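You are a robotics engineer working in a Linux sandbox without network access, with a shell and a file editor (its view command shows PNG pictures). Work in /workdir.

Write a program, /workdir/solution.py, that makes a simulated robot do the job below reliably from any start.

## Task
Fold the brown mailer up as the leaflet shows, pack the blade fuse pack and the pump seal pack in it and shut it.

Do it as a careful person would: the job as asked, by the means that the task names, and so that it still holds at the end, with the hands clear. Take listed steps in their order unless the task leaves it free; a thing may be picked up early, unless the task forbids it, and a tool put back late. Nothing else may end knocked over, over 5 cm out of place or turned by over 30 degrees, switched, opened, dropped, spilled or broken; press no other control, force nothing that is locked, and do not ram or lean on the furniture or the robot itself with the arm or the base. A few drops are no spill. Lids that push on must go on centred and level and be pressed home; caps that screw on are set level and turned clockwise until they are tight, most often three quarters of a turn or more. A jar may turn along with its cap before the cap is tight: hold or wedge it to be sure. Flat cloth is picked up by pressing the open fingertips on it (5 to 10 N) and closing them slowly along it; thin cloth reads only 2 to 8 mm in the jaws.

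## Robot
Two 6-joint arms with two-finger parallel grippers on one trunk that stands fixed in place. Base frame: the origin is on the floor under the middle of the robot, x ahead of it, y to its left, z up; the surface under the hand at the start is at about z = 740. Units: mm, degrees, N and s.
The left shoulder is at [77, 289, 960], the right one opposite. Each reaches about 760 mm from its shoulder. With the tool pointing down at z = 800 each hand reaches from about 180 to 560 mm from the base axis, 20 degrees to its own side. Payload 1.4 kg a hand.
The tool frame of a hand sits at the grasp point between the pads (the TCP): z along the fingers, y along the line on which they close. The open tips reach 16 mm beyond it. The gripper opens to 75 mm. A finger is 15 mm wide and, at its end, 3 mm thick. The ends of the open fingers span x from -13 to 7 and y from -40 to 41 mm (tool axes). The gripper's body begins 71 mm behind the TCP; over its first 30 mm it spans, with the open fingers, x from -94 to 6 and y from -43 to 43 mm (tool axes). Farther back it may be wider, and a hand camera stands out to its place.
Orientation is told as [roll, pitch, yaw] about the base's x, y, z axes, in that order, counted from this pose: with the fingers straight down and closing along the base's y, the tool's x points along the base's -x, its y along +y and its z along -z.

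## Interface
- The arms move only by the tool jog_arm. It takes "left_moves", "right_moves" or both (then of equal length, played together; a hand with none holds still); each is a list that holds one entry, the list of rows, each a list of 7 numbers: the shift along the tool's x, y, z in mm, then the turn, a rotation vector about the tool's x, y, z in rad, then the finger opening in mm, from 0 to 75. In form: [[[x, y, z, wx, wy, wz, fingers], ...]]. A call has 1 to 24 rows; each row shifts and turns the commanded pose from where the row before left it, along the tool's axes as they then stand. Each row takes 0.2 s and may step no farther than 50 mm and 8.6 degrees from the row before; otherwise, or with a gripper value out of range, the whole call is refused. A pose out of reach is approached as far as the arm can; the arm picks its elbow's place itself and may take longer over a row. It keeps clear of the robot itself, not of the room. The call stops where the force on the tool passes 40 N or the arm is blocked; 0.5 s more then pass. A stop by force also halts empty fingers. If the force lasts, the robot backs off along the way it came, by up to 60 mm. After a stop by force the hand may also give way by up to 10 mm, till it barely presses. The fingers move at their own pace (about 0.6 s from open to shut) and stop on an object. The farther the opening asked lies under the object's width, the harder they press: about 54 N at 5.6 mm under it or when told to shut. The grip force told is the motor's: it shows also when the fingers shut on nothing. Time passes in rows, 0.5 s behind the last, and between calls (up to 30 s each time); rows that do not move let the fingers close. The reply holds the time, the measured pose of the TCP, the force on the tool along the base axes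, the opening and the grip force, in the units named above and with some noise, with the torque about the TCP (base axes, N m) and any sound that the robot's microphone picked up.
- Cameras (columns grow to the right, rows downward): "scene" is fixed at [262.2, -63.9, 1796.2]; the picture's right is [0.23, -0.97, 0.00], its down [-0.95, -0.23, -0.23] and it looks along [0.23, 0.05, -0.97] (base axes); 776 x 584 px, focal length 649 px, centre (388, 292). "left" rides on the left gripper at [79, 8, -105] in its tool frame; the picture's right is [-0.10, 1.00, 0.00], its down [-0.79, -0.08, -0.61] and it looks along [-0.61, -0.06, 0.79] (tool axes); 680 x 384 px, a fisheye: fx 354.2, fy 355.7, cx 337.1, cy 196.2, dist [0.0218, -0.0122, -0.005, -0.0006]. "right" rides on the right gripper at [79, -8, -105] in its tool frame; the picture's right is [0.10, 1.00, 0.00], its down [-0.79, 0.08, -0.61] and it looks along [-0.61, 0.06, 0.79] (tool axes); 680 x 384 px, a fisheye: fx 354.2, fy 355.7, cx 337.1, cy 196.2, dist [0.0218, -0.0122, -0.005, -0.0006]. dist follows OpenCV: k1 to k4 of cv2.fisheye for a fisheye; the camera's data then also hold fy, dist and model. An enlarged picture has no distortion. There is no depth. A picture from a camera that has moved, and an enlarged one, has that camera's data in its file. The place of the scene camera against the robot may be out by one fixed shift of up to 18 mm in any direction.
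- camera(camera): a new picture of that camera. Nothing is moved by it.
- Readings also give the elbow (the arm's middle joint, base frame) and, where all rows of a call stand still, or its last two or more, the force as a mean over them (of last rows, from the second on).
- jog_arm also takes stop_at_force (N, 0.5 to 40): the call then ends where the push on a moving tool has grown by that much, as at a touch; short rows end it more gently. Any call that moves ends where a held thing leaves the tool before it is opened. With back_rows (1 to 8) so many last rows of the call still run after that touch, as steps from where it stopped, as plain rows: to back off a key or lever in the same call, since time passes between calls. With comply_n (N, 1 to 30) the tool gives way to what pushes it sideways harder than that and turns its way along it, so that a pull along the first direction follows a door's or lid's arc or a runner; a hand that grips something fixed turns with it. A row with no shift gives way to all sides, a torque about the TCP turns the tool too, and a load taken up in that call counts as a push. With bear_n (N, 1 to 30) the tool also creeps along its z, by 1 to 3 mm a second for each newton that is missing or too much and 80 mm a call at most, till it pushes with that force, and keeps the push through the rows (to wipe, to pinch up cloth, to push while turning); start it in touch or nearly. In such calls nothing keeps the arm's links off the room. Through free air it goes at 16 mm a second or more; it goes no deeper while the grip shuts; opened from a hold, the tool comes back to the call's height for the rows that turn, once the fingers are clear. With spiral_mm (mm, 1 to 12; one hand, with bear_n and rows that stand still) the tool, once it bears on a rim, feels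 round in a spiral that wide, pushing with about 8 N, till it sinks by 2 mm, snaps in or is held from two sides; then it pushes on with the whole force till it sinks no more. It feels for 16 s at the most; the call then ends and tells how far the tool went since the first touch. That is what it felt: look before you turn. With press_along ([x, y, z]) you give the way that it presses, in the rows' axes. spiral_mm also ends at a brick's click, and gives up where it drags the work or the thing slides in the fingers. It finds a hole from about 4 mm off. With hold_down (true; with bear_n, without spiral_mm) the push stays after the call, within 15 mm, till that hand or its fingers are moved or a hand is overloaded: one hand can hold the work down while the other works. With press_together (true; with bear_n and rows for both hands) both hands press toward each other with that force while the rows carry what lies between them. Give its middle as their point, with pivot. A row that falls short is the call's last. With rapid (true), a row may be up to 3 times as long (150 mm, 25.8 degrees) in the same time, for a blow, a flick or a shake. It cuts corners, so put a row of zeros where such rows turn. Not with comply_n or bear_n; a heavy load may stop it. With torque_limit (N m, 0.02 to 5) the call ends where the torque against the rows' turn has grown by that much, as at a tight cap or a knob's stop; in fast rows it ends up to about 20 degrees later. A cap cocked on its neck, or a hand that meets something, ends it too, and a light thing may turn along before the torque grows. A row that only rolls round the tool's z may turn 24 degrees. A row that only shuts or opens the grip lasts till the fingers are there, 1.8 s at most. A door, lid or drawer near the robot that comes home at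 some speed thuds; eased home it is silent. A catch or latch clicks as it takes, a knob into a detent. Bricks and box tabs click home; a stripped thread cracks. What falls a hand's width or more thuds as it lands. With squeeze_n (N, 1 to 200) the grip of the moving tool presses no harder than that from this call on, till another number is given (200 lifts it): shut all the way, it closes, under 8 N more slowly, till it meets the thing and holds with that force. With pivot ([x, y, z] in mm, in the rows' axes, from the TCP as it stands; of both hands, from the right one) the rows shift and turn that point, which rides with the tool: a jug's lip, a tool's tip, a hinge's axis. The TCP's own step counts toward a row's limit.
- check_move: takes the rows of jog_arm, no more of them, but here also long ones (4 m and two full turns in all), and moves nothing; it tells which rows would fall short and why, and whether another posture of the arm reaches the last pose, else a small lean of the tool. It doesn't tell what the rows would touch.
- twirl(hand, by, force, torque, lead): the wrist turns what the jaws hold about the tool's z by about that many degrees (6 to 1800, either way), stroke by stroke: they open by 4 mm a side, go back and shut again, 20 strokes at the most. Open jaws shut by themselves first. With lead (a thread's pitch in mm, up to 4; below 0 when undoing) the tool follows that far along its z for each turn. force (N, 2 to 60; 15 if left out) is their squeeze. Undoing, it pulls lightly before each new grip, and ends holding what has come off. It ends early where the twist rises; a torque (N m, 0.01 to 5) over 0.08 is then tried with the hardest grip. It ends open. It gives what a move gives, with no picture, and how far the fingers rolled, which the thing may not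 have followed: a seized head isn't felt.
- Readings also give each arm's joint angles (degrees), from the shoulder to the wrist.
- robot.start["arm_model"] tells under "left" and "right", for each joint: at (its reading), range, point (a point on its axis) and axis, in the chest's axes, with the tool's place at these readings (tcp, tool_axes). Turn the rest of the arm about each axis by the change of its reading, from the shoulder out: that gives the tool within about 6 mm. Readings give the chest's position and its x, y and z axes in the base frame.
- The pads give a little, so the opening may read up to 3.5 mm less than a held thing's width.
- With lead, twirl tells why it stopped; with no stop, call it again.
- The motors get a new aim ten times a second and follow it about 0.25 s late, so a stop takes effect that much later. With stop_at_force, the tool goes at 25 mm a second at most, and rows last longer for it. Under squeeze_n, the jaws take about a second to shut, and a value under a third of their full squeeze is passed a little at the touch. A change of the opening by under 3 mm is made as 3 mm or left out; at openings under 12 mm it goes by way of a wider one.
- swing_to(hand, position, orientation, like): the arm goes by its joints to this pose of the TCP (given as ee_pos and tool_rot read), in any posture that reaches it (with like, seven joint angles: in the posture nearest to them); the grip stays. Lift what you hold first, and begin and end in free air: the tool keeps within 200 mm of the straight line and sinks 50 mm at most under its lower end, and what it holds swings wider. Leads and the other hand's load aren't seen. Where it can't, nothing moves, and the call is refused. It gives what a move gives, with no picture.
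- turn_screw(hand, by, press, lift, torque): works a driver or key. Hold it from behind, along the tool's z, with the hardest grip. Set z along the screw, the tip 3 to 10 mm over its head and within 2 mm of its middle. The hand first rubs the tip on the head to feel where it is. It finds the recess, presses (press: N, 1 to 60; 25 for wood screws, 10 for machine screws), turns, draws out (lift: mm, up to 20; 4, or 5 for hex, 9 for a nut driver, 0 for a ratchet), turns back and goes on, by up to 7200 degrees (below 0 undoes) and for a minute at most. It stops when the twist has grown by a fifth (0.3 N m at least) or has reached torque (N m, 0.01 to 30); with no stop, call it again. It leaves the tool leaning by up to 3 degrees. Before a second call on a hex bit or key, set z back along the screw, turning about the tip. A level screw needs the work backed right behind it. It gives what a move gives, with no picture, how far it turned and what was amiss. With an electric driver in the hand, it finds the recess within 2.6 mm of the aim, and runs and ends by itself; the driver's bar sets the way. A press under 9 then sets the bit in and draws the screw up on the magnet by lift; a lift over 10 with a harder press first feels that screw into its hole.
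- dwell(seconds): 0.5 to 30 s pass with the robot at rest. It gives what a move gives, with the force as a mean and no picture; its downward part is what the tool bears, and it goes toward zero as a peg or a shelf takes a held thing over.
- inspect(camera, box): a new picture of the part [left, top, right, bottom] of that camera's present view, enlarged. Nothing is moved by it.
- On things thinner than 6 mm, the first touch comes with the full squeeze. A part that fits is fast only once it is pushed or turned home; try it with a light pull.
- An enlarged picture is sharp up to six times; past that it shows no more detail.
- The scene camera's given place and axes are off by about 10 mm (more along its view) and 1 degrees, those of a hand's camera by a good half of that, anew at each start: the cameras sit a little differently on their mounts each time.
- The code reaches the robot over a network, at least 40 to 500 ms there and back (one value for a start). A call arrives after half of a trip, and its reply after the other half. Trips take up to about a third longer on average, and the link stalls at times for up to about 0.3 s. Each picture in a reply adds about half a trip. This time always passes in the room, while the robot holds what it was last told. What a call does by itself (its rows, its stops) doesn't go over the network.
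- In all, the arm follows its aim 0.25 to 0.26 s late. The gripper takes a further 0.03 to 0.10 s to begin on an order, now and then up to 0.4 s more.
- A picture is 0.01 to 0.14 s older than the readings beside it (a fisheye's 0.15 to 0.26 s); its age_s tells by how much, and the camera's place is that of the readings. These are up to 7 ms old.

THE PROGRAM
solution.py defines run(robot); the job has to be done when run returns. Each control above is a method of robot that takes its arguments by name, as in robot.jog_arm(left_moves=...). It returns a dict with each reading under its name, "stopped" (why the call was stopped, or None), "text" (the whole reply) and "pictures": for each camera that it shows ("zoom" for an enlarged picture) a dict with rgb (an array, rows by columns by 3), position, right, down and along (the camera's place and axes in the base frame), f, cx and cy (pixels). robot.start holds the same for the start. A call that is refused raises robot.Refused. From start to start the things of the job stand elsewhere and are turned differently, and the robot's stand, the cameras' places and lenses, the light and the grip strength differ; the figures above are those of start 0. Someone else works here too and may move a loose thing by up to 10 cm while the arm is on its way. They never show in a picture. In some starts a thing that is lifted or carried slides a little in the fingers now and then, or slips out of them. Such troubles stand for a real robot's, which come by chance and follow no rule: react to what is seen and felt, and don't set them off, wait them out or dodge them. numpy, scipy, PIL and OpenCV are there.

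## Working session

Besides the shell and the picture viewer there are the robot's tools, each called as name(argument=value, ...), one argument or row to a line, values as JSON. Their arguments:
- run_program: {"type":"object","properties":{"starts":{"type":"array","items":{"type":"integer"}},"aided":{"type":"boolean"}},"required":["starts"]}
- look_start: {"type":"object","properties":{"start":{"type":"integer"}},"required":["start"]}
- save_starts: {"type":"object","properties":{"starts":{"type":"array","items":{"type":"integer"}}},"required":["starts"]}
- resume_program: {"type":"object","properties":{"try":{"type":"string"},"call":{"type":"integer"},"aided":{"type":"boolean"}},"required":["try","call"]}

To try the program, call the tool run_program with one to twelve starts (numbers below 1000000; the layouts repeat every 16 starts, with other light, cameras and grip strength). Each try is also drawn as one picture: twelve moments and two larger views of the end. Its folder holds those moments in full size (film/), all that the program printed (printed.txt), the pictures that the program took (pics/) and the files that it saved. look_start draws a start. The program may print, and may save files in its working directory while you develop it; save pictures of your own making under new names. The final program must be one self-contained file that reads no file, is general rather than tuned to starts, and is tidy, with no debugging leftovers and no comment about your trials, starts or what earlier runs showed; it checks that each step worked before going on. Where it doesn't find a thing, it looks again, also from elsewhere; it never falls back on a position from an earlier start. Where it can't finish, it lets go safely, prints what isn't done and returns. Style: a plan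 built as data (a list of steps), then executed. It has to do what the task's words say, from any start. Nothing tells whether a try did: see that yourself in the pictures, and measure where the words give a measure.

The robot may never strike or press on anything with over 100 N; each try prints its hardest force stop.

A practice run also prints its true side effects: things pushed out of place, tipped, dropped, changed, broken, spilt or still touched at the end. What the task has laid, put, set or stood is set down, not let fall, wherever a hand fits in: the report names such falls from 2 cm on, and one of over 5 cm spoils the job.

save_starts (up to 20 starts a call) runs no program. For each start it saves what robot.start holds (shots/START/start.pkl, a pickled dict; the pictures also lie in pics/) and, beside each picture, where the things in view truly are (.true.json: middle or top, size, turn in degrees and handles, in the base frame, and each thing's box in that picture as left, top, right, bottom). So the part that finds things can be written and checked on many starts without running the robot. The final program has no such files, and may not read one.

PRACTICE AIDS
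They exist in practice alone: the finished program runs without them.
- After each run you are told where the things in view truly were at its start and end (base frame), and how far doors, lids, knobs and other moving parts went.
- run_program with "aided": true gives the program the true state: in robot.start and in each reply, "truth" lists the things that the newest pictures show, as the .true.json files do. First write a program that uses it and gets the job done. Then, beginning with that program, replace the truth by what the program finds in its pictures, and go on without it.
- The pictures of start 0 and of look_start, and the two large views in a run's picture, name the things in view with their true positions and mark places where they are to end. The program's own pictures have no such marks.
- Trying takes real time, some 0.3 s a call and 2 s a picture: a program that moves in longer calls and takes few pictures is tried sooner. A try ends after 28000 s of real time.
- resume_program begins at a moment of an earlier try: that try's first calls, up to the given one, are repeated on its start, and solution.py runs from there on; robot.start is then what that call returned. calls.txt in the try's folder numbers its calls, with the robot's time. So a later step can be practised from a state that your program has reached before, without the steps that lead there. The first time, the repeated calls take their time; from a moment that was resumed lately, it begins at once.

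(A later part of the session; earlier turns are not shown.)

```bash
cd /workdir && wc -l dev/*.py && cat dev/p1_geom.py dev/p2_arm.py
```

```text
   103 dev/arm.py
    87 dev/clr.py
    13 dev/core.py
   164 dev/dbg.py
     4 dev/ed.py
    76 dev/exp.py
    52 dev/fake.py
    42 dev/flatfit.py
    28 dev/kin.py
    44 dev/model.py
    13 dev/mont.py
    62 dev/p1_geom.py
   311 dev/p2_arm.py
    79 dev/p3_mailer.py
   104 dev/p4_vision.py
   253 dev/p4b_see.py
   306 dev/p5_base.py
   639 dev/p6_steps.py
    20 dev/t_lib.py
    11 dev/t_old.py
    15 dev/t_search.py
    11 dev/t_see.py
    17 dev/t_set.py
     9 dev/tm.py
    16 dev/xs.py
  2479 total
"""Fold a flat mailer into a box, pack two small packs in it and shut it, with two soft arms.

Work is planned in the mailer's frame: u along the box to the right, v toward the lid, w up, from the
middle of its floor. Moves are written for the right hand and mirrored for the left one.
"""
import itertools
import re
from typing import Callable, NamedTuple

import cv2
import numpy as np
from scipy.optimize import least_squares
from scipy.spatial.transform import Rotation

TABLE = 740.0
UP = np.array([0.0, 0.0, 1.0])
SIDE = {'left': -1, 'right': 1}
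OTHER = {'left': 'right', 'right': 'left'}


class Failed(Exception):
    """A step did not work."""


# ---------------------------------------------------------------- geometry

def vec(*parts):
    return np.array(parts, float)


def unit(v):
    return np.asarray(v, float) / np.linalg.norm(v)


def rot(v):
    return Rotation.from_rotvec(v).as_matrix()


def rotvec(R):
    return Rotation.from_matrix(R).as_rotvec()


def rotz(degrees):
    return rot(UP * np.radians(degrees))


def cos(degrees):
    return np.cos(np.radians(degrees))


def sin(degrees):
    return np.sin(np.radians(degrees))


def attitude(side, roll, out=0.0, forward=0.0, over=0.0):
    """Tool axes in the mailer's frame. The tool points down; at roll 0 it closes along u with its camera
    toward the robot, at roll 90 along v with its camera outward. It then leans outward and toward the robot,
    and last is turned over toward the robot about u."""
    down = np.array([[0.0, -1, 0], [-1, 0, 0], [0, 0, -1]])
    R = rot(np.radians([over, 0, 0])) @ rot(np.radians([forward, out, 0])) @ rotz(roll) @ down
    return np.diag([side, 1, 1]) @ R @ np.diag([1, side, 1])


# ---------------------------------------------------------------- the arms

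LIMITS = np.array([[-148, 173], [-88, 118], [2, 175], [-88, 88], [2, 178], [-118, 118]], float)
UPPER_ARM, FOREARM, WRIST_LINK, ELBOW_BEND = 264.0, 252.2, 74.0, np.radians(13.75)
WRIST = vec(-44, 0, -166)
STIFFNESS = np.radians([80, 80, 80, 10, 10, 10])    # N m per degree
FRICTION = vec(0.33, 1.25, 0.85, 0.9, 0.65, 0.6)    # degrees by which a moving joint trails its command
DROOP = vec(0, -0.08, -0.2, 0.05, 0, 0)
SAG = vec(0, 0.06, 0.1, 0.25, 0.3, 0)               # degrees per N m that the readings do not show
SLACK = vec(0.2, 0.04, 0, 0.02, 0.08, 0.07)
ROW_TIME = 0.2
CHEST = 170, 875                                    # the robot's chest fills what is behind this x and under this z
HULL = np.array([(0, 0, 16)] + [(x, y, z) for x, half, z in ((6, 60, -50), (-94, 45, -60), (100, 22, -98), (100, 22, -125),
                                                             (-44, 35, -170)) for y in (-half, half)], float)


def forward_kinematics(side, q):
    """TCP, tool axes, and each joint's axis and a point on it."""
    q1, q2, q3, q4, q5, q6 = np.radians(q)
    out = vec(np.cos(q1), side * np.sin(q1), 0)
    across = vec(-out[1], out[0], 0)

    def way(a):
        return out * np.sin(a) + UP * np.cos(a)

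    foot = vec(60, -300 * side, 960)
    shoulder = foot + 20 * out
    elbow = shoulder + UPPER_ARM * way(q2)
    knuckle = elbow + FOREARM * way(q2 + q3 - ELBOW_BEND)
    link, normal = way(q2 + q3 + q4), way(q2 + q3 + q4 - np.pi / 2)
    wrist = knuckle + WRIST_LINK * link
    z = link * np.sin(q5) + side * across * np.cos(q5)
    x = -normal * np.cos(q6) - side * np.cross(z, normal) * np.sin(q6)
    R = np.c_[x, np.cross(z, x), z]
    axes = np.array([side * UP, across, across, across, -side * normal, side * z])
    return wrist - R @ WRIST, R, axes, np.array([foot, shoulder, elbow, knuckle, wrist, wrist])


def inverse_kinematics(side, p, R):
    """Joint angles, and their least margin to a limit in degrees (below zero: out of reach)."""
    v = p + R @ WRIST - vec(60, -300 * side, 960)
    out = unit([v[0], v[1], 0])
    z = R[:, 2]
    a = np.arctan2(z @ out, z[2]) % (2 * np.pi)
    link, normal = out * np.sin(a) + UP * np.cos(a), UP * np.sin(a) - out * np.cos(a)
    q5 = np.arctan2(z @ link, side * z @ np.cross(UP, out))
    q6 = np.arctan2(-side * R[:, 0] @ np.cross(z, normal), -R[:, 0] @ normal)
    w = v - 20 * out - WRIST_LINK * link
    reach = np.hypot(w @ out, w[2])
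    bend = np.arccos(np.clip((reach ** 2 - UPPER_ARM ** 2 - FOREARM ** 2) / (2 * UPPER_ARM * FOREARM), -1, 1))
    q2 = np.arctan2(w @ out, w[2]) % (2 * np.pi)
    q2 -= np.arctan2(FOREARM * np.sin(bend), UPPER_ARM + FOREARM * np.cos(bend))
    q3 = bend + ELBOW_BEND
    q = np.degrees([side * np.arctan2(v[1], v[0]), q2, q3, a - q2 - q3, q5, q6])
    return q, min((q - LIMITS[:, 0]).min(), (LIMITS[:, 1] - q).min(), (505 - reach) / 2)


def levers(side, q, point):
    """Joint torques in N m for each newton along the base's axes at a point of the tool."""
    p, R, axes, origins = forward_kinematics(side, q)
    return np.cross(axes, (p + R @ point - origins) / 1000)


def weight_torques(side, q):
    p, R, axes, at = forward_kinematics(side, q)
    masses = ((1.2, (at[1] + at[2]) / 2, 2), (1.0, (at[2] + at[3]) / 2, 3), (0.45, at[3], 3), (0.4, at[4], 4),
              (0.75, p + R @ vec(-44, 0, -90), 6))
    torques = np.zeros(6)
    for mass, centre, joints in masses:
        torques[:joints] -= 9.81 * mass * np.cross(axes, (centre - at) / 1000)[:joints, 2]
    return torques


def arm_balls(shoulder, elbow, knuckle, wrist):
    """Rows of centre and radius of balls that cover the arm; its forearm is cranked, and a motor stands out at its wrist."""
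    across = unit(np.cross(UP, knuckle - shoulder))
    crank = knuckle + rot(ELBOW_BEND * across) @ (elbow - knuckle) * np.cos(ELBOW_BEND)
    motor = np.cross(unit(wrist - knuckle), across)
    links = ((shoulder, elbow, 50), (elbow, crank, 58), (crank, (2 * crank + knuckle) / 3, 58), (crank, knuckle, 48),
             (knuckle, wrist, 52), (wrist, wrist + 64 * motor, 46))
    return [(*point, radius) for a, b, radius in links for point in np.linspace(a, b, int(np.linalg.norm(b - a) / 35) + 2)]


class Aim:
    """Where a fingertip is to be in the base frame, and the force it is to exert there.
    finger: -1 or 1 for the tip on that side of the tool's y, 0 for the middle between the tips."""

    def __init__(self, tip, R, gap, finger=0, push=(0, 0, 0), pace=150.0):
        self.tip, self.R, self.gap, self.finger, self.pace = np.array(tip, float), R, gap, finger, pace
        self.push = np.array(push, float)

    @property
    def point(self):
        return vec(1, self.finger * self.gap / 2, 16)

    @property
    def tcp(self):
        return self.tip - self.R @ self.point

    def margin(self, side):
        """How freely the arm takes this pose: below zero it meets a joint's limit or the robot's chest."""
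        hull = self.tcp + HULL @ self.R.T
        clear = np.maximum(hull[:, 0] - CHEST[0], hull[:, 2] - CHEST[1]).min()
        q, slack = inverse_kinematics(side, self.tcp, self.R)
        return min(slack, q[4] - 12, clear / 3)

    def by_finger(self, finger):
        shift = self.R[:, 1] * (finger - self.finger) * self.gap / 2
        return Aim(self.tip + shift, self.R, self.gap, finger, self.push, self.pace)

    def rows_to(self, goal):
        start = self.by_finger(goal.finger)
        step = goal.pace * ROW_TIME
        turn = np.linalg.norm(rotvec(start.R.T @ goal.R))
        load = np.linalg.norm((goal.push - start.push) * vec(1, 1, 0.3))
        return int(np.ceil(max(1, np.linalg.norm(goal.tip - start.tip) / step, turn / min(0.13, step / 70), load / 1.2,
                               abs(goal.gap - start.gap) / 20 * abs(goal.finger))))

    def toward(self, goal, rows):
        start = self.by_finger(goal.finger)
        turn = rotvec(start.R.T @ goal.R)
        for t in np.arange(1, rows + 1) / rows:
            yield Aim(start.tip + t * (goal.tip - start.tip), start.R @ rot(t * turn),
                      start.gap + t * (goal.gap - start.gap), goal.finger,
                      start.push + t * (goal.push - start.push), goal.pace)


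class Hand:
    """One arm, with what is known of the difference between its readings and its true pose."""

    def __init__(self, name, reply):
        self.name, self.side = name, SIDE[name]
        self.offset, self.sag, self.slack, self.heading = np.zeros(6), SAG, SLACK, np.zeros(6)
        self.read(reply)
        self.opening = float(min(75, self.width))
        self.command, self.aim = self.reading, Aim(*self.reading, self.opening)
        self.aim = self.here()
        place, axes = camera_pose(reply['pictures'][name])
        p, R = self.reading
        self.lens = self.mount = R.T @ (place - p), rot(rotvec(R.T @ axes))

    def read(self, reply):
        R = Rotation.from_euler('xyz', reply[self.name + '_tool_rot'], degrees=True).as_matrix()
        self.reading = np.array(reply[self.name + '_ee_pos'], float), R @ np.diag([-1.0, 1, -1])
        self.q = inverse_kinematics(self.side, *self.reading)[0]
        self.width = reply[self.name + '_finger_gap']

    def flex(self, q, heading, load=0.0):
        return self.offset + self.sag * (weight_torques(self.side, q) - load) - self.slack * heading

    def joints(self):
        return self.q + self.flex(self.q, self.heading, levers(self.side, self.q, self.aim.point) @ self.aim.push)

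    def pose(self):
        return forward_kinematics(self.side, self.joints())[:2]

    def here(self, finger=0):
        p, R = self.pose()
        return Aim(p + R @ vec(1, 0, 16), R, self.opening).by_finger(finger)

    def camera(self):
        p, R = self.pose()
        return p + R @ self.lens[0], R @ self.lens[1]

    def balls(self, whole=True):
        """Rows of centre and radius of balls that cover the gripper; if whole, also its camera and the arm."""
        parts = [(x, y, -80, 34) for x in (-70, -20) for y in (-45, 0, 45)]
        for z, thick, back in ((11, 3, -9), (0, 5, -20), (-13, 9, -32), (-28, 16, -46), (-46, 26, -80)):
            parts += [(x, side * (self.width + thick) / 2, z, thick / 2 + 8) for side in (-1, 1)
                      for x in np.linspace(2, back + 4, 4)]
        if whole:
            parts += [(87, 0, -115, 30), (55, 0, -120, 18), (25, 0, -120, 18), (-44, 0, -125, 48), (0, 0, -190, 55)]
        parts, (p, R) = np.array(parts, float), self.pose()
        parts[:, :3] = p + parts[:, :3] @ R.T
        return np.r_[parts, arm_balls(*forward_kinematics(self.side, self.joints())[3][1:5])] if whole else parts

    def eased(self, aim):
        """The aim, leaned about its fingertip as little as keeps the joints' commands off their limits."""
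        def leaned(turn):
            return Aim(aim.tip, rot(turn) @ aim.R, aim.gap, aim.finger, aim.push, aim.pace)

        def excess(trial):
            q, margin = inverse_kinematics(self.side, trial.tcp, trial.R)
            q = q - self.offset + levers(self.side, q, trial.point) @ trial.push / STIFFNESS
            return 2.5 - min(margin, (q - LIMITS[:, 0]).min(), (LIMITS[:, 1] - q).min())

        for _ in range(4):
            over = excess(aim)
            if over < 0.1:
                break
            slope = np.array([over - excess(leaned(0.01 * axis)) for axis in np.eye(3)]) / 0.01 + 1e-6
            aim = leaned(unit(slope) * min(0.1, over / np.linalg.norm(slope)))
        return aim

    def commands(self, aims):
        """For each aim the pose to command: ahead of it by the joints' friction and by their give under its push."""
        before = inverse_kinematics(self.side, self.aim.tcp, self.aim.R)[0]
        load = levers(self.side, before, self.aim.point) @ self.aim.push
        heading, opening = self.heading, self.opening
        for k, aim in enumerate(map(self.eased, aims)):
            q = inverse_kinematics(self.side, aim.tcp, aim.R)[0]
            torque = levers(self.side, q, aim.point) @ aim.push
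            travel = q - (before if k else self.joints())
            heading = np.where(np.abs(torque - load) > 0.03, np.sign(torque - load), heading)
            heading = np.where(np.abs(travel) > (0.015 if k else 0.12), np.sign(travel), heading)
            before, load = q, torque
            q = q - self.flex(q, heading, torque) + DROOP + FRICTION * heading + torque / STIFFNESS
            final = aims[-1].gap
            if abs(aim.gap - opening) >= 3 and (aim.gap == final or abs(aim.gap - final) >= 3):
                opening = float(aim.gap)
            yield forward_kinematics(self.side, q)[:2], aim, heading, opening


def jog_rows(start, goal, opening, count):
    (p0, R0), (p1, R1) = start, goal
    shift, turn = R0.T @ (p1 - p0) / count, rotvec(R0.T @ R1) / count
    return [[*map(float, rot(-k * turn) @ shift), *map(float, turn), opening] for k in range(count)]


def jog_count(start, goal):
    (p0, R0), (p1, R1) = start, goal
    return int(np.ceil(max(np.linalg.norm(p1 - p0) / 48, np.linalg.norm(rotvec(R0.T @ R1)) / 0.145, 1)))


class Rig:
    """Both arms and the cameras."""

    def __init__(self, robot):
        self.robot = robot
        self.hands = {name: Hand(name, robot.start) for name in SIDE}
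        self.clicks = 0

    def take(self, reply):
        for hand in self.hands.values():
            hand.read(reply)
        self.clicks += reply['text'].count('click')
        return reply

    def move(self, paths, carrying=False, **options):
        """Lead each hand through its list of aims, both in step. False if the robot stopped on the way."""
        aims = {name: [self.hands[name].aim] for name in paths}
        for k in range(max(map(len, paths.values()))):
            goals = {name: path[min(k, len(path) - 1)] for name, path in paths.items()}
            rows = max(aims[name][-1].rows_to(goal) for name, goal in goals.items())
            for name, goal in goals.items():
                aims[name] += aims[name][-1].toward(goal, rows)
        steps = list(zip(*[self.hands[name].commands(aims[name][1:]) for name in paths]))
        hands = [self.hands[name] for name in paths]
        while steps:
            rows, sent = {hand.name: [] for hand in hands}, []
            while steps:
                count = max(jog_count(hand.command, step[0]) for hand, step in zip(hands, steps[0]))
                if len(sent) + count > 24:
                    break
                sent += [steps[0]] * count
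                for hand, step in zip(hands, steps.pop(0)):
                    rows[hand.name] += jog_rows(hand.command, step[0], step[3], count)
                    hand.command, hand.aim, hand.heading, hand.opening = step
            reply = self.jog(rows, **options)
            slipped = re.search(r'row (\d+).*held thing left', reply['text'])
            if slipped and not carrying:
                steps = sent[int(slipped.group(1)) - 1:] + steps
            elif reply['stopped'] or 'out of reach' in reply['text']:
                return False
        return True

    def jog(self, rows, **options):
        reply = self.take(self.robot.jog_arm(**{name + '_moves': [part] for name, part in rows.items()}, **options))
        for hand in self.hands.values():
            if reply['stopped'] or 'out of reach' in reply['text'] and hand.name in rows:
                self.restart(hand, reply, resume=hand.name not in rows)
        return reply

    def restart(self, hand, reply, resume):
        """Make the commanded pose known again, after a move that did not run as commanded; resume: push on as before."""
        hand.command = hand.reading
        try:
            self.take(self.robot.swing_to(hand=hand.name, position=reply[hand.name + '_ee_pos'],
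                                          orientation=reply[hand.name + '_tool_rot'],
                                          like=reply[hand.name + '_joint angles']))
        except self.robot.Refused:
            pass
        aim, hand.aim = hand.aim, hand.here()
        if resume and aim.push.any():
            self.move({hand.name: [aim]})

    def grip(self, name, opening, squeeze=200):
        """Move the fingers alone; the width at which they come to rest."""
        hand = self.hands[name]
        hand.aim = hand.aim.by_finger(0)
        hand.opening = hand.aim.gap = float(opening)
        for _ in range(3):
            before = hand.width
            self.jog({name: [[0.0] * 6 + [hand.opening]] * 2}, squeeze_n=squeeze)
            if abs(hand.width - before) < 1 or abs(hand.width - opening) < 3.5:
                break
        return hand.width

    def relax(self, name):
        """Let a hand stay where it has got to, without pushing."""
        self.move({name: [self.hands[name].here()]})

    def wait(self, seconds):
        self.take(self.robot.dwell(seconds=seconds))

    def picture(self, camera, box=None):
        if box:
            return self.robot.inspect(camera=camera, box=box)['pictures']['zoom']
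        return self.robot.camera(camera=camera)['pictures'][camera]
```

```bash
cd /workdir && cat dev/p3_mailer.py dev/p4_vision.py
```

```text
# ---------------------------------------------------------------- the mailer

CARD = 2.7
ENTRY = 62    # the lid's angle from which on the tuck flap is behind the front wall


def mirrored(outline):
    return [(-u, v) for u, v in outline[::-1]]


def symmetric(half):
    return half + mirrored(half)


def lay_out_panels():
    """name: (parent, a point on the crease, the crease's axis, the outline when flat)."""
    ear = [(95, 59.6), (143.5, 59.6), (147.6, 63.8), (147.6, 101.3), (122.8, 115.5), (95, 117.4)]
    panels = {
        'floor': (None, None, None, symmetric([(98.3, -56.5), (98.3, 56.5)])),
        'front': ('floor', (0, -56.5), (-1, 0), symmetric(
            [(0, -108.7), (5.7, -110.2), (9.5, -114.2), (11.5, -119.5), (95.8, -119.5), (95.8, -56.5)])[:-1]),
        'back': ('floor', (0, 56.5), (1, 0), symmetric([(95.8, 56.5), (95.8, 120)])),
        'lid': ('back', (0, 119.6), (1, 0), symmetric([(87.8, 119.6), (87.8, 229.2)])),
        'tuck': ('lid', (0, 229.2), (1, 0), symmetric(
            [(82.2, 229.2), (82.2, 263.6), (80.8, 270.5), (75.5, 278.4), (68.5, 282.9), (61.5, 284.4)])),
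    }
    flaps = (
        ('front ear', 'front', 95, [(u, -v) for u, v in ear[::-1]]),
        ('back ear', 'back', 95, ear),
        ('wing', 'lid', 86.8, [(86.8, 121.8), (96.2, 123), (104, 126.2), (113.2, 132.5), (123, 142.2), (132.4, 154.2),
                               (140.8, 168), (140.8, 202.8), (86.8, 222.4)]),
        ('outer', 'floor', 98.3, [(98.3, -56.7), (104.5, -58.2), (162.3, -58.2), (162.3, 58.2), (104.5, 58.2),
                                  (98.3, 56.7)]),
        ('top', 'outer', 161.3, [(161.3, -54), (168.1, -54), (168.1, 54), (161.3, 54)]),
        ('inner', 'top', 168.1, [(168.1, -53.8), (229.7, -50.8), (229.7, -41), (232.6, -38.4), (232.6, -20.8),
                                 (229.7, -18), (229.7, 18), (232.6, 20.8), (232.6, 38.4), (229.7, 41), (229.7, 50.8),
                                 (168.1, 53.8)]),
    )
    for name, side in SIDE.items():
        for flap, parent, crease, outline in flaps:
            panels[f'{name} {flap}'] = (parent if parent in panels else f'{name} {parent}', (crease * side, 0),
                                        (0, -side), outline if side > 0 else mirrored(outline))
    return panels


PANELS = lay_out_panels()
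LARGE = 'front', 'back', 'lid', 'tuck', 'left outer', 'right outer'


def panel_frames(angles):
    """For each panel the turn and shift that take it from the flat blank to where these crease angles put it."""
    frames = {'floor': (np.eye(3), np.zeros(3))}
    for name, (parent, point, axis, _) in PANELS.items():
        if parent:
            R, t = frames[parent]
            fold, crease = rot(np.radians(angles.get(name, 0)) * vec(*axis, 0)), vec(*point, CARD / 2)
            frames[name] = R @ fold, t + R @ (crease - fold @ crease)
    return frames


# ---------------------------------------------------------------- cameras

def camera_pose(picture):
    return np.array(picture['position'], float), np.c_[picture['right'], picture['down'], picture['along']]


def project(picture, points):
    """Pixels of points given in the camera's frame."""
    x, y, z = np.moveaxis(points, -1, 0)
    if picture.get('model') == 'fisheye':
        radius = np.hypot(x, y) + 1e-9
        angle = np.arctan2(radius, z)
        scale = angle * np.polyval([*picture['dist'][::-1], 1], np.minimum(angle, 1.3) ** 2) / radius
    else:
        scale = 1 / np.maximum(z, 1e-3)
    return np.stack([picture['cx'] + picture['f'] * x * scale,
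                     picture['cy'] + picture.get('fy', picture['f']) * y * scale], -1)


# ---------------------------------------------------------------- seeing the flat blank

def flat_rim():
    """Points on the outline of the flat blank, and the outward direction at each."""
    outlines = [np.float32(panel[3]) for panel in PANELS.values()]
    points, normals = [], []
    for outline in outlines:
        for a, b in zip(outline, np.roll(outline, -1, 0)):
            length = np.linalg.norm(b - a)
            out, count = vec(b[1] - a[1], a[0] - b[0]) / length, int(np.ceil(length / 5))
            for t in (np.arange(count) + 0.5) / count if length > 4 else ():
                p = a + (b - a) * t
                if all(cv2.pointPolygonTest(other, tuple(map(float, p + out * d)), False) < 0
                       for other in outlines for d in (2, 5, 9)):
                    points.append([*p, CARD])
                    normals.append([*out, 0])
    return np.array(points), np.array(normals)


RIM, RIM_OUT = flat_rim()


def fit_flat(view, origin, M):
    """The camera's place and axes in the frame of the flat blank, fitted to its outline; None if that does not fit."""
    picture, place, axes, clear = view.picture, M.T @ (view.place - origin), M.T @ view.axes, view.clear(origin + RIM @ M.T)
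    image = cv2.GaussianBlur(picture['rgb'].astype('f'), (0, 0), 0.7)
    brown, light = image[..., 0] - image[..., 2], image.mean(2)
    for reach in (45, 30, 18, 10, 6, 4, 3):
        seen = project(picture, (RIM - place) @ axes)
        along = project(picture, (RIM + np.cross(UP, RIM_OUT) - place) @ axes) - seen
        out = np.c_[-along[:, 1], along[:, 0]] / np.linalg.norm(along, axis=1, keepdims=True)
        steps = np.arange(-reach - 5, reach + 5.1, 0.5)
        x, y = np.moveaxis((seen[:, None] + steps[:, None] * out[:, None]).astype('f'), -1, 0)
        colour, lit = cv2.remap(brown, x, y, 1, borderValue=np.nan), cv2.remap(light, x, y, 1) > 70
        drop = np.nan_to_num((colour[:, 8:-12] - colour[:, 12:-8]) * lit[:, 20:] * lit[:, :-20])
        steps = steps[10:-10]
        best = np.argmax(drop * (1 - 0.3 * np.abs(steps) / reach), 1)
        found = np.flatnonzero(clear & (drop[np.arange(len(best)), best] > 10) & (best > 0) & (best < len(steps) - 1))
        if len(found) < 30:
            return None
        a, b, c = (drop[found, best[found] + k] for k in (-1, 0, 1))
        shift = steps[best[found]] + 0.25 * np.clip((a - c) / (a - 2 * b + c - 1e-6), -1, 1)
        edge = seen[found] + out[found] * shift[:, None]

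        def misfit(z):
            moved = project(picture, (RIM[found] - place - z[:3]) @ rot(z[3:] / 150) @ axes)
            return np.r_[((moved - edge) * out[found]).sum(1), z * 0.01 * reach]

        fit = least_squares(misfit, np.zeros(6), loss='cauchy', f_scale=reach / 5)
        place, axes = place + fit.x[:3], rot(fit.x[3:] / 150) @ axes
    errors = np.abs(fit.fun[:-6])
    return (place, axes) if np.median(errors) < 0.45 and (errors < 1).sum() > 70 else None


def finger_tips(images, count):
    """Pixels of the fingertips: the tops of what is dark in all of these pictures."""
    left, top, zoom = 170, 90, 4
    light = np.max([image.mean(2) for image in images], 0)[top:230, left:520].astype('f')
    light = cv2.resize(cv2.GaussianBlur(light, (0, 0), 0.6), None, fx=zoom, fy=zoom, interpolation=cv2.INTER_CUBIC)
    level = cv2.threshold(np.clip(light, 0, 255).astype(np.uint8), 0, 255, cv2.THRESH_OTSU)[0]
    _, labels, stats, _ = cv2.connectedComponentsWithStats((light < level).astype(np.uint8))
    tips = []
    for label in 1 + np.argsort(-stats[1:, 4])[:count]:
        y, x = np.nonzero(labels == label)
        end = (y >= y.min() + zoom) & (y <= y.min() + 3 * zoom)
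        tips.append([(x[end].mean() + 0.5) / zoom - 0.5 + left, (y.min() + 0.5) / zoom - 0.5 + top])
    return np.array(sorted(tips))


def calibrate(hands, views, tips, origin, yaw):
    """Fit each arm's joint errors and camera mount, and the blank's pose, to views of the blank.
    views: for each hand a list of (joint angles, heading, camera place and axes in the blank's frame)."""
    corners = np.array([[6.5, -39, 16], [6.5, 39, 16], [6.5, 0, 16]])
    spread = np.r_[1, 1.5, 1.5, 2.5, 2, 3, [8] * 3, [0.5] * 3, 0.08, 0.12, 0.3, 0.5, 0.08]
    usual = np.array([np.r_[np.zeros(6), hand.mount[0], np.zeros(3), SAG[1:5], SLACK[0]] for hand in hands])
    tip = vec(1, 0, 16)

    def adopt(z):
        for hand, x in zip(hands, z[3:].reshape(len(hands), -1)):
            hand.offset, hand.lens = x[:6], (x[6:9], rot(np.radians(x[9:12])) @ hand.mount[1])
            hand.sag, hand.slack = np.r_[0, x[12:16], 0], np.r_[x[16], SLACK[1:]]

    def misfit(z):
        adopt(z)
        M, errors = rotz(z[2]), []
        for hand in hands:
            for q, heading, place, axes in views[hand.name]:
                p, R = forward_kinematics(hand.side, q + hand.flex(q, heading))[:2]
                seen = M @ axes @ hand.lens[1].T
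                errors += [p + R @ tip - vec(*z[:2], TABLE) - M @ place - seen @ (tip - hand.lens[0]),
                           3 * np.degrees(rotvec(R @ seen.T))]
        for hand in hands:
            picture, pixels = tips[hand.name]
            errors.append(2 * (project(picture, (corners - hand.lens[0]) @ hand.lens[1]) - pixels).ravel())
        return np.concatenate(errors + [(0.5 * (z[3:].reshape(usual.shape) - usual) / spread).ravel()])

    fit = least_squares(misfit, np.r_[origin[:2], yaw, usual.ravel()], loss='soft_l1', f_scale=1.5)
    adopt(fit.x)
    for hand in hands:
        hand.aim = hand.here()
    error = np.sqrt(np.mean(fit.fun[:6 * sum(map(len, views.values()))] ** 2))
    return vec(*fit.x[:2], TABLE), fit.x[2], error
```

```bash
cd /workdir && cat dev/p4b_see.py
```

```text
# ---------------------------------------------------------------- seeing the mailer at any stage

NAMES = list(PANELS)
MOVES_WITH = np.eye(len(NAMES), dtype=bool)    # [a, b]: panel b swings on the crease of panel a
for _name in NAMES[1:]:
    MOVES_WITH[:, NAMES.index(_name)] |= MOVES_WITH[:, NAMES.index(PANELS[_name][0])]
CHART = np.full((600, 600), -1, np.int32)      # the panel at each millimetre of the flat blank
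for _name in NAMES:
    cv2.fillPoly(CHART, [np.int32(np.round(PANELS[_name][3])) + 300], NAMES.index(_name))


def edge_marks():
    """Marks along the edges of all panels: for each its panel, its point and the direction of the edge."""
    marks = []
    for index, name in enumerate(NAMES):
        outline = np.array(PANELS[name][3], float)
        for a, b in zip(outline, np.roll(outline, -1, 0)):
            count = round(np.linalg.norm(b - a) / 5.5)
            marks += [(index, *(a + (b - a) * (k + 0.5) / count), CARD / 2, *unit(b - a), 0) for k in range(count)]
    marks = np.array(marks)
    return marks[:, 0].astype(int), marks[:, 1:4], marks[:, 4:]


MARK_PANEL, MARK_POINT, MARK_ALONG = edge_marks()


class Shape:
    """The mailer in the base frame: where it stands and how far each crease is folded."""

    def __init__(self, origin, yaw, angles):
        self.origin, self.yaw, self.angles = origin, yaw, angles
        M, frames = rotz(yaw), panel_frames(angles)
        self.R = np.array([M @ frames[name][0] for name in NAMES])
        self.t = np.array([origin + M @ frames[name][1] for name in NAMES])
        self.points = np.einsum('nij,nj->ni', self.R[MARK_PANEL], MARK_POINT) + self.t[MARK_PANEL]

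    def folded(self, name, angle):
        return Shape(self.origin, self.yaw, {**self.angles, name: angle})

    def cast(self, eye, points):
        """The first panel on the line of sight to each point (-1: none), and how far beyond the point it lies."""
        start = np.einsum('pji,pj->pi', self.R, eye - self.t)[:, None]
        rays = (points - eye) @ self.R
        reach = (CARD / 2 - start[..., 2]) / (rays[..., 2] + 1e-9)
        u, v = np.moveaxis(np.clip(start[..., :2] + reach[..., None] * rays[..., :2] + 300.5, 0, 599).astype(int), -1, 0)
        reach[(CHART[v, u] != np.arange(len(NAMES))[:, None]) | (reach < 0)] = np.inf
        first = reach.min(0)
        return np.where(first < np.inf, reach.argmin(0), -1), (first - 1) * np.linalg.norm(points - eye, axis=1)

    def motions(self, panels, points):
        """How these points move for each mm along x and y, each degree of yaw and each degree of every crease."""
        columns = [np.broadcast_to(axis, points.shape) for axis in np.eye(3)[:2]]
        columns.append(np.radians(np.cross(UP, points - self.origin)))
        for k, name in enumerate(NAMES[1:], 1):
            crease, axis = self.R[k] @ vec(*PANELS[name][1], CARD / 2) + self.t[k], self.R[k] @ vec(*PANELS[name][2], 0)
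            columns.append(np.radians(np.cross(axis, points - crease)) * MOVES_WITH[k, panels, None])
        return np.stack(columns, -1)


class View:
    """A picture, the true pose of its camera, and the balls that stand for the arms in it."""

    def __init__(self, picture, place, axes, balls):
        self.picture, self.place, self.axes, self.balls = picture, place, axes, balls
        rgb = cv2.GaussianBlur(picture['rgb'].astype('f'), (0, 0), 0.8) + 3
        pale = rgb[(rgb.min(2) > 0.75 * rgb.max(2)) & (rgb.max(2) > 80) & (rgb.max(2) < 250)]
        if len(pale) > 2000:
            rgb /= np.median(pale / pale.mean(1, keepdims=True), 0)
        self.hsv = cv2.cvtColor(rgb, cv2.COLOR_RGB2HSV)
        hue, saturation = self.hsv[..., 0], self.hsv[..., 1]
        self.card = np.clip((saturation - 0.16) / 0.2, 0, 1) * np.clip(np.minimum(hue - 12, 46 - hue) / 5, 0, 1)
        self.light = np.log(rgb.mean(2))

    def sample(self, image, points):
        """The image's values where it shows these points; nan outside it."""
        pixels = project(self.picture, (points - self.place) @ self.axes).astype('f')
        rows = pixels.reshape(len(pixels), -1, 2)
        values = cv2.remap(image, rows[..., 0], rows[..., 1], cv2.INTER_LINEAR, borderValue=(np.nan,) * 3)
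        return values.reshape(pixels.shape[:-1] + image.shape[2:])

    def clear(self, points):
        """Which points lie in the picture with no arm before them."""
        rays, centres = points - self.place, self.balls[:, :3] - self.place
        length = np.linalg.norm(rays, axis=-1, keepdims=True)
        along = rays / length @ centres.T
        hidden = ((centres ** 2).sum(1) - along ** 2 < self.balls[:, 3] ** 2) & (along > 0) & (along < length + 15)
        return ~hidden.any(-1) & np.isfinite(self.sample(self.light, points))

    def edges(self, shape, reach):
        """For each mark on an edge that should show: the mark, the direction across the edge, whether it is on the
        outline, and for each step across how well the picture shows an edge there (1: well)."""
        points, along = shape.points, np.einsum('nij,nj->ni', shape.R[MARK_PANEL], MARK_ALONG)
        sight = (points - self.place) / np.linalg.norm(points - self.place, axis=1, keepdims=True)
        across = np.cross(along, sight)
        length = np.linalg.norm(across, axis=1, keepdims=True)
        across /= length + 1e-9
        normals = shape.R[:, :, 2]
        across *= np.sign((normals[MARK_PANEL] * sight).sum(1, keepdims=True))
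        panel, beyond = (part.reshape(3, -1) for part in shape.cast(
            self.place, np.concatenate([points - 3 * across, points, points + 4 * across])))
        outline = panel[2] < 0
        step = np.abs((normals[panel[0]] * normals[panel[2]]).sum(1)) < 0.85
        with np.errstate(invalid='ignore'):
            step |= beyond[2] - beyond[0] > 25
        marks = np.flatnonzero((panel[0] == MARK_PANEL) & (beyond[1] > -5) & (outline | step) & (length[:, 0] > 0.35))
        marks = marks[self.clear(points[marks])] if len(marks) else marks
        points, along, across, outline = (part[marks] for part in (points, along, across, outline))
        steps = np.arange(-reach - 1.5, reach + 1.6, 0.5)
        if not len(marks):
            return marks, across, outline, np.zeros((0, len(steps) - 6))
        thick = np.abs((normals[MARK_PANEL[marks]] * across).sum(1)) * CARD / 2 * outline
        comb = (points[:, None, None] + across[:, None, None] * (thick[:, None] + steps)[:, :, None, None]
                + along[:, None, None] * vec(-2, 0, 2)[:, None])
        card, light = (self.sample(image, comb).mean(2) for image in (self.card, self.light))
        drop = (card[:, :-6] + card[:, 1:-5] + card[:, 2:-4] - card[:, 4:-2] - card[:, 5:-1] - card[:, 6:]) / 2
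        change = np.abs(light[:, 1:-5] + light[:, 2:-4] - light[:, 4:-2] - light[:, 5:-1]) / 0.4
        return marks, across, outline, np.nan_to_num(np.where(outline[:, None], drop, change))

    def agreement(self, shapes):
        """How much of the picture each of these shapes explains, by its edges and by the card that it covers."""
        sight = shapes[0].origin + UP * 50 - self.place
        first, steps = unit(np.cross(sight, (1, 0, 0))), np.arange(-294, 295, 7) / np.linalg.norm(sight)
        turns = steps[:, None, None] * first + steps[:, None] * np.cross(unit(sight), first)
        ends = self.place + Rotation.from_rotvec(turns.reshape(-1, 3)).apply(sight)
        gain = np.nan_to_num(2 * self.sample(self.card, ends) - 1)
        ends, gain = ends[gain != 0], gain[gain != 0]
        beyond = np.array([shape.cast(self.place, ends)[1] for shape in shapes])
        depth = beyond.min(0)
        telling = (depth < np.inf) & (beyond.max(0) == np.inf)
        rays = ends[telling] - self.place
        if telling.any():
            telling[telling] = self.clear(ends[telling] + rays * depth[telling, None] / np.linalg.norm(sight))
        edges = [(np.minimum(self.edges(shape, 3)[3].max(1), 1) - 0.55).sum() for shape in shapes]
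        return edges + 0.35 * np.isfinite(beyond[:, telling]) @ gain[telling]

    def support(self, shape):
        """How many marks on the shape's outline the picture bears out, and how many it should."""
        marks, _, outline, strength = self.edges(shape, 2)
        sight = shape.points[marks] - self.place
        outline &= np.abs((shape.R[MARK_PANEL[marks], :, 2] * sight).sum(1)) > 0.12 * np.linalg.norm(sight, axis=1)
        return (strength[outline].max(1) > 0.5).sum(), outline.sum()


def scan(views, shape, name):
    """The shape with this crease at the angle that suits the views best, and its lead over quite different angles."""
    angles = np.arange(-5, {'lid': 91, 'tuck': 131}.get(name, 111), 5)
    shapes = [shape.folded(name, angle) for angle in angles]
    if 'inner' in name:
        shapes = [trial.folded(PANELS[name][0], 0.75 * trial.angles[name]) for trial in shapes]
    if name in ('lid', 'tuck'):
        shapes = [trial.folded('tuck', min(104, 180 - trial.angles['lid'])) if trial.angles['lid'] > ENTRY else trial
                  for trial in shapes]
    scores = sum(view.agreement(shapes) for view in views)
    best = np.argmax(scores - 0.06 * np.abs(angles - shape.angles[name]))
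    return shapes[best], scores[best] - scores[np.abs(angles - angles[best]) > 17].max()


def refine(views, shape, play, reaches):
    """Fit the shape to the edges in the views; play tells by how many degrees each crease may be off.
    Also whether the views bear the result out."""
    spread = np.r_[15, 15, 6, [play.get(name, 0.01) for name in NAMES[1:]], [0.8] * 3 * len(views)]
    count, total = len(NAMES) + 2, np.zeros(len(spread))
    places = [view.place for view in views]
    for reach in reaches:
        rows, gaps, trust = [], [], []
        for k, view in enumerate(views):
            marks, across, outline, strength = view.edges(shape, reach)
            steps = np.arange(-reach, reach + 0.1, 0.5)
            best = np.argmax(np.where(outline[:, None], strength, np.sqrt(np.abs(strength))) * (1 - 0.3 * np.abs(steps) / reach), 1)
            row = np.zeros((len(marks), len(spread)))
            row[:, :count] = np.einsum('ni,nik->nk', across, shape.motions(MARK_PANEL[marks], shape.points[marks]))
            row[:, count + 3 * k:count + 3 * k + 3] = -across
            rows.append(row)
            gaps.append(steps[best])
            trust.append((strength[np.arange(len(best)), best] > 0.5) * np.where(outline, 0.3, 0.08))
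        rows, gaps, trust = map(np.concatenate, (rows, gaps, trust))
        change = np.zeros(len(spread))
        for scale in np.geomspace(reach / 2, 0.6 + reach / 8, 8):
            weighted = rows.T * trust / (1 + ((gaps - rows @ change) / scale) ** 2) ** 2
            change = np.linalg.solve(weighted @ rows + np.diag(spread ** -2), weighted @ gaps - total / spread ** 2)
        total += change
        shape = Shape(shape.origin + vec(*change[:2], 0), shape.yaw + change[2],
                      {name: shape.angles.get(name, 0) + more for name, more in zip(NAMES[1:], change[3:])})
        for view, more in zip(views, change[count:].reshape(-1, 3)):
            view.place = view.place + more
    found, due = np.sum([view.support(shape) for view in views], 0)
    for view, place in zip(views, places):
        view.place = place
    return shape, found > max(60, 0.62 * due)


# ---------------------------------------------------------------- searching the table

def table_grid(x, y, step, height=0.0):
    return np.stack(np.meshgrid(np.arange(*x, step), np.arange(*y, step), [TABLE + height], indexing='ij'), -1)[:, :, 0]


def search(views, shape, yaws):
    """Move the shape to the place, and the one of these yaws, at which it covers most of the card in view."""
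    step, half = 5, 70
    grid = table_grid((-150, 1000), (-750, 750), step)
    scores = np.zeros((len(yaws), grid.shape[0] - 2 * half, grid.shape[1] - 2 * half))
    for view in views:
        card = np.nan_to_num((2 * view.sample(view.card, grid) - 1) * view.clear(grid)).astype('f')
        for score, yaw in zip(scores, yaws):
            trial, stamp = Shape(shape.origin, yaw, shape.angles), np.zeros((2 * half + 1,) * 2, 'f')
            for R, t, panel in zip(trial.R, trial.t, PANELS.values()):
                rays = np.array(panel[3]) @ R[:, :2].T + t - view.place
                shadow = view.place + rays * (TABLE - view.place[2]) / np.minimum(rays[:, 2:], -20) - shape.origin
                cv2.fillPoly(stamp, [np.int32(np.round(shadow[:, 1::-1] / step + half))], 1)
            score += cv2.matchTemplate(card, stamp, cv2.TM_CCORR)
    turn, row, column = np.unravel_index(scores.argmax(), scores.shape)
    return Shape(grid[row + half, column + half], yaws[turn], shape.angles)


def table_front(views):
    """The x of the table's front edge: where the pale top begins."""
    grid, votes = table_grid((90, 420), (-440, 440), 2.0), 0
    for view in views:
        light = np.where(view.clear(grid) & (view.sample(view.hsv, grid)[..., 1] < 0.25), view.sample(view.light, grid), np.nan)
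        rise = light[4:] - light[:-4]
        votes += np.nansum(np.clip(rise, 0, 0.5) * (light[4:] > np.nanmedian(light[-40:]) - 0.3), 1)
    return grid[2 + np.argmax(np.convolve(votes, [1, 2, 3, 2, 1], 'same')), 0, 0]


PACKS = {'blade fuse pack': ((43, 70), (80, 48, 18)), 'pump seal pack': ((205, 255), (70, 52, 19))}    # hues, size


def pack_colour(view, name, least=0.2):
    """Where the picture has the pack's hue and at least this saturation."""
    (low, high), (hue, saturation, value) = PACKS[name][0], np.moveaxis(view.hsv, -1, 0)
    return ((hue > low) & (hue < high) & (saturation > least) & (saturation * value > 6 + 50 * least)).astype('f')


def find_pack(view, name):
    """The middle of the pack's base and the heading of its long side, if the view shows the whole of it."""
    length, width, height = PACKS[name][1]
    grids = [table_grid((130, 700), (-700, 600), 1.5, level) for level in (0, height)]
    for least in (0.2, 0.1, 0.045):    # glare may pale its top
        hulls, colour = [], pack_colour(view, name, least)
        for grid in grids:
            mask = cv2.morphologyEx(np.uint8(view.sample(colour, grid) > 0.5), cv2.MORPH_CLOSE, np.ones((7, 7)))
            contours = cv2.findContours(mask, cv2.RETR_EXTERNAL, cv2.CHAIN_APPROX_SIMPLE)[0]
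            hulls.append([cv2.convexHull(line).astype('f') * 1.5 for line in contours if cv2.contourArea(line) > 700])
        for base, top in itertools.product(*hulls):
            area, common = cv2.intersectConvexConvex(base, top)
            if area > 0.75 * length * width:
                (y, x), sides, turn = cv2.minAreaRect(common)
                if np.abs(np.sort(sides) - (width, length)).max() < 8:
                    return grids[0][0, 0] + (x, y, 0), -turn + 90 * (sides[0] > sides[1])
    return None
```

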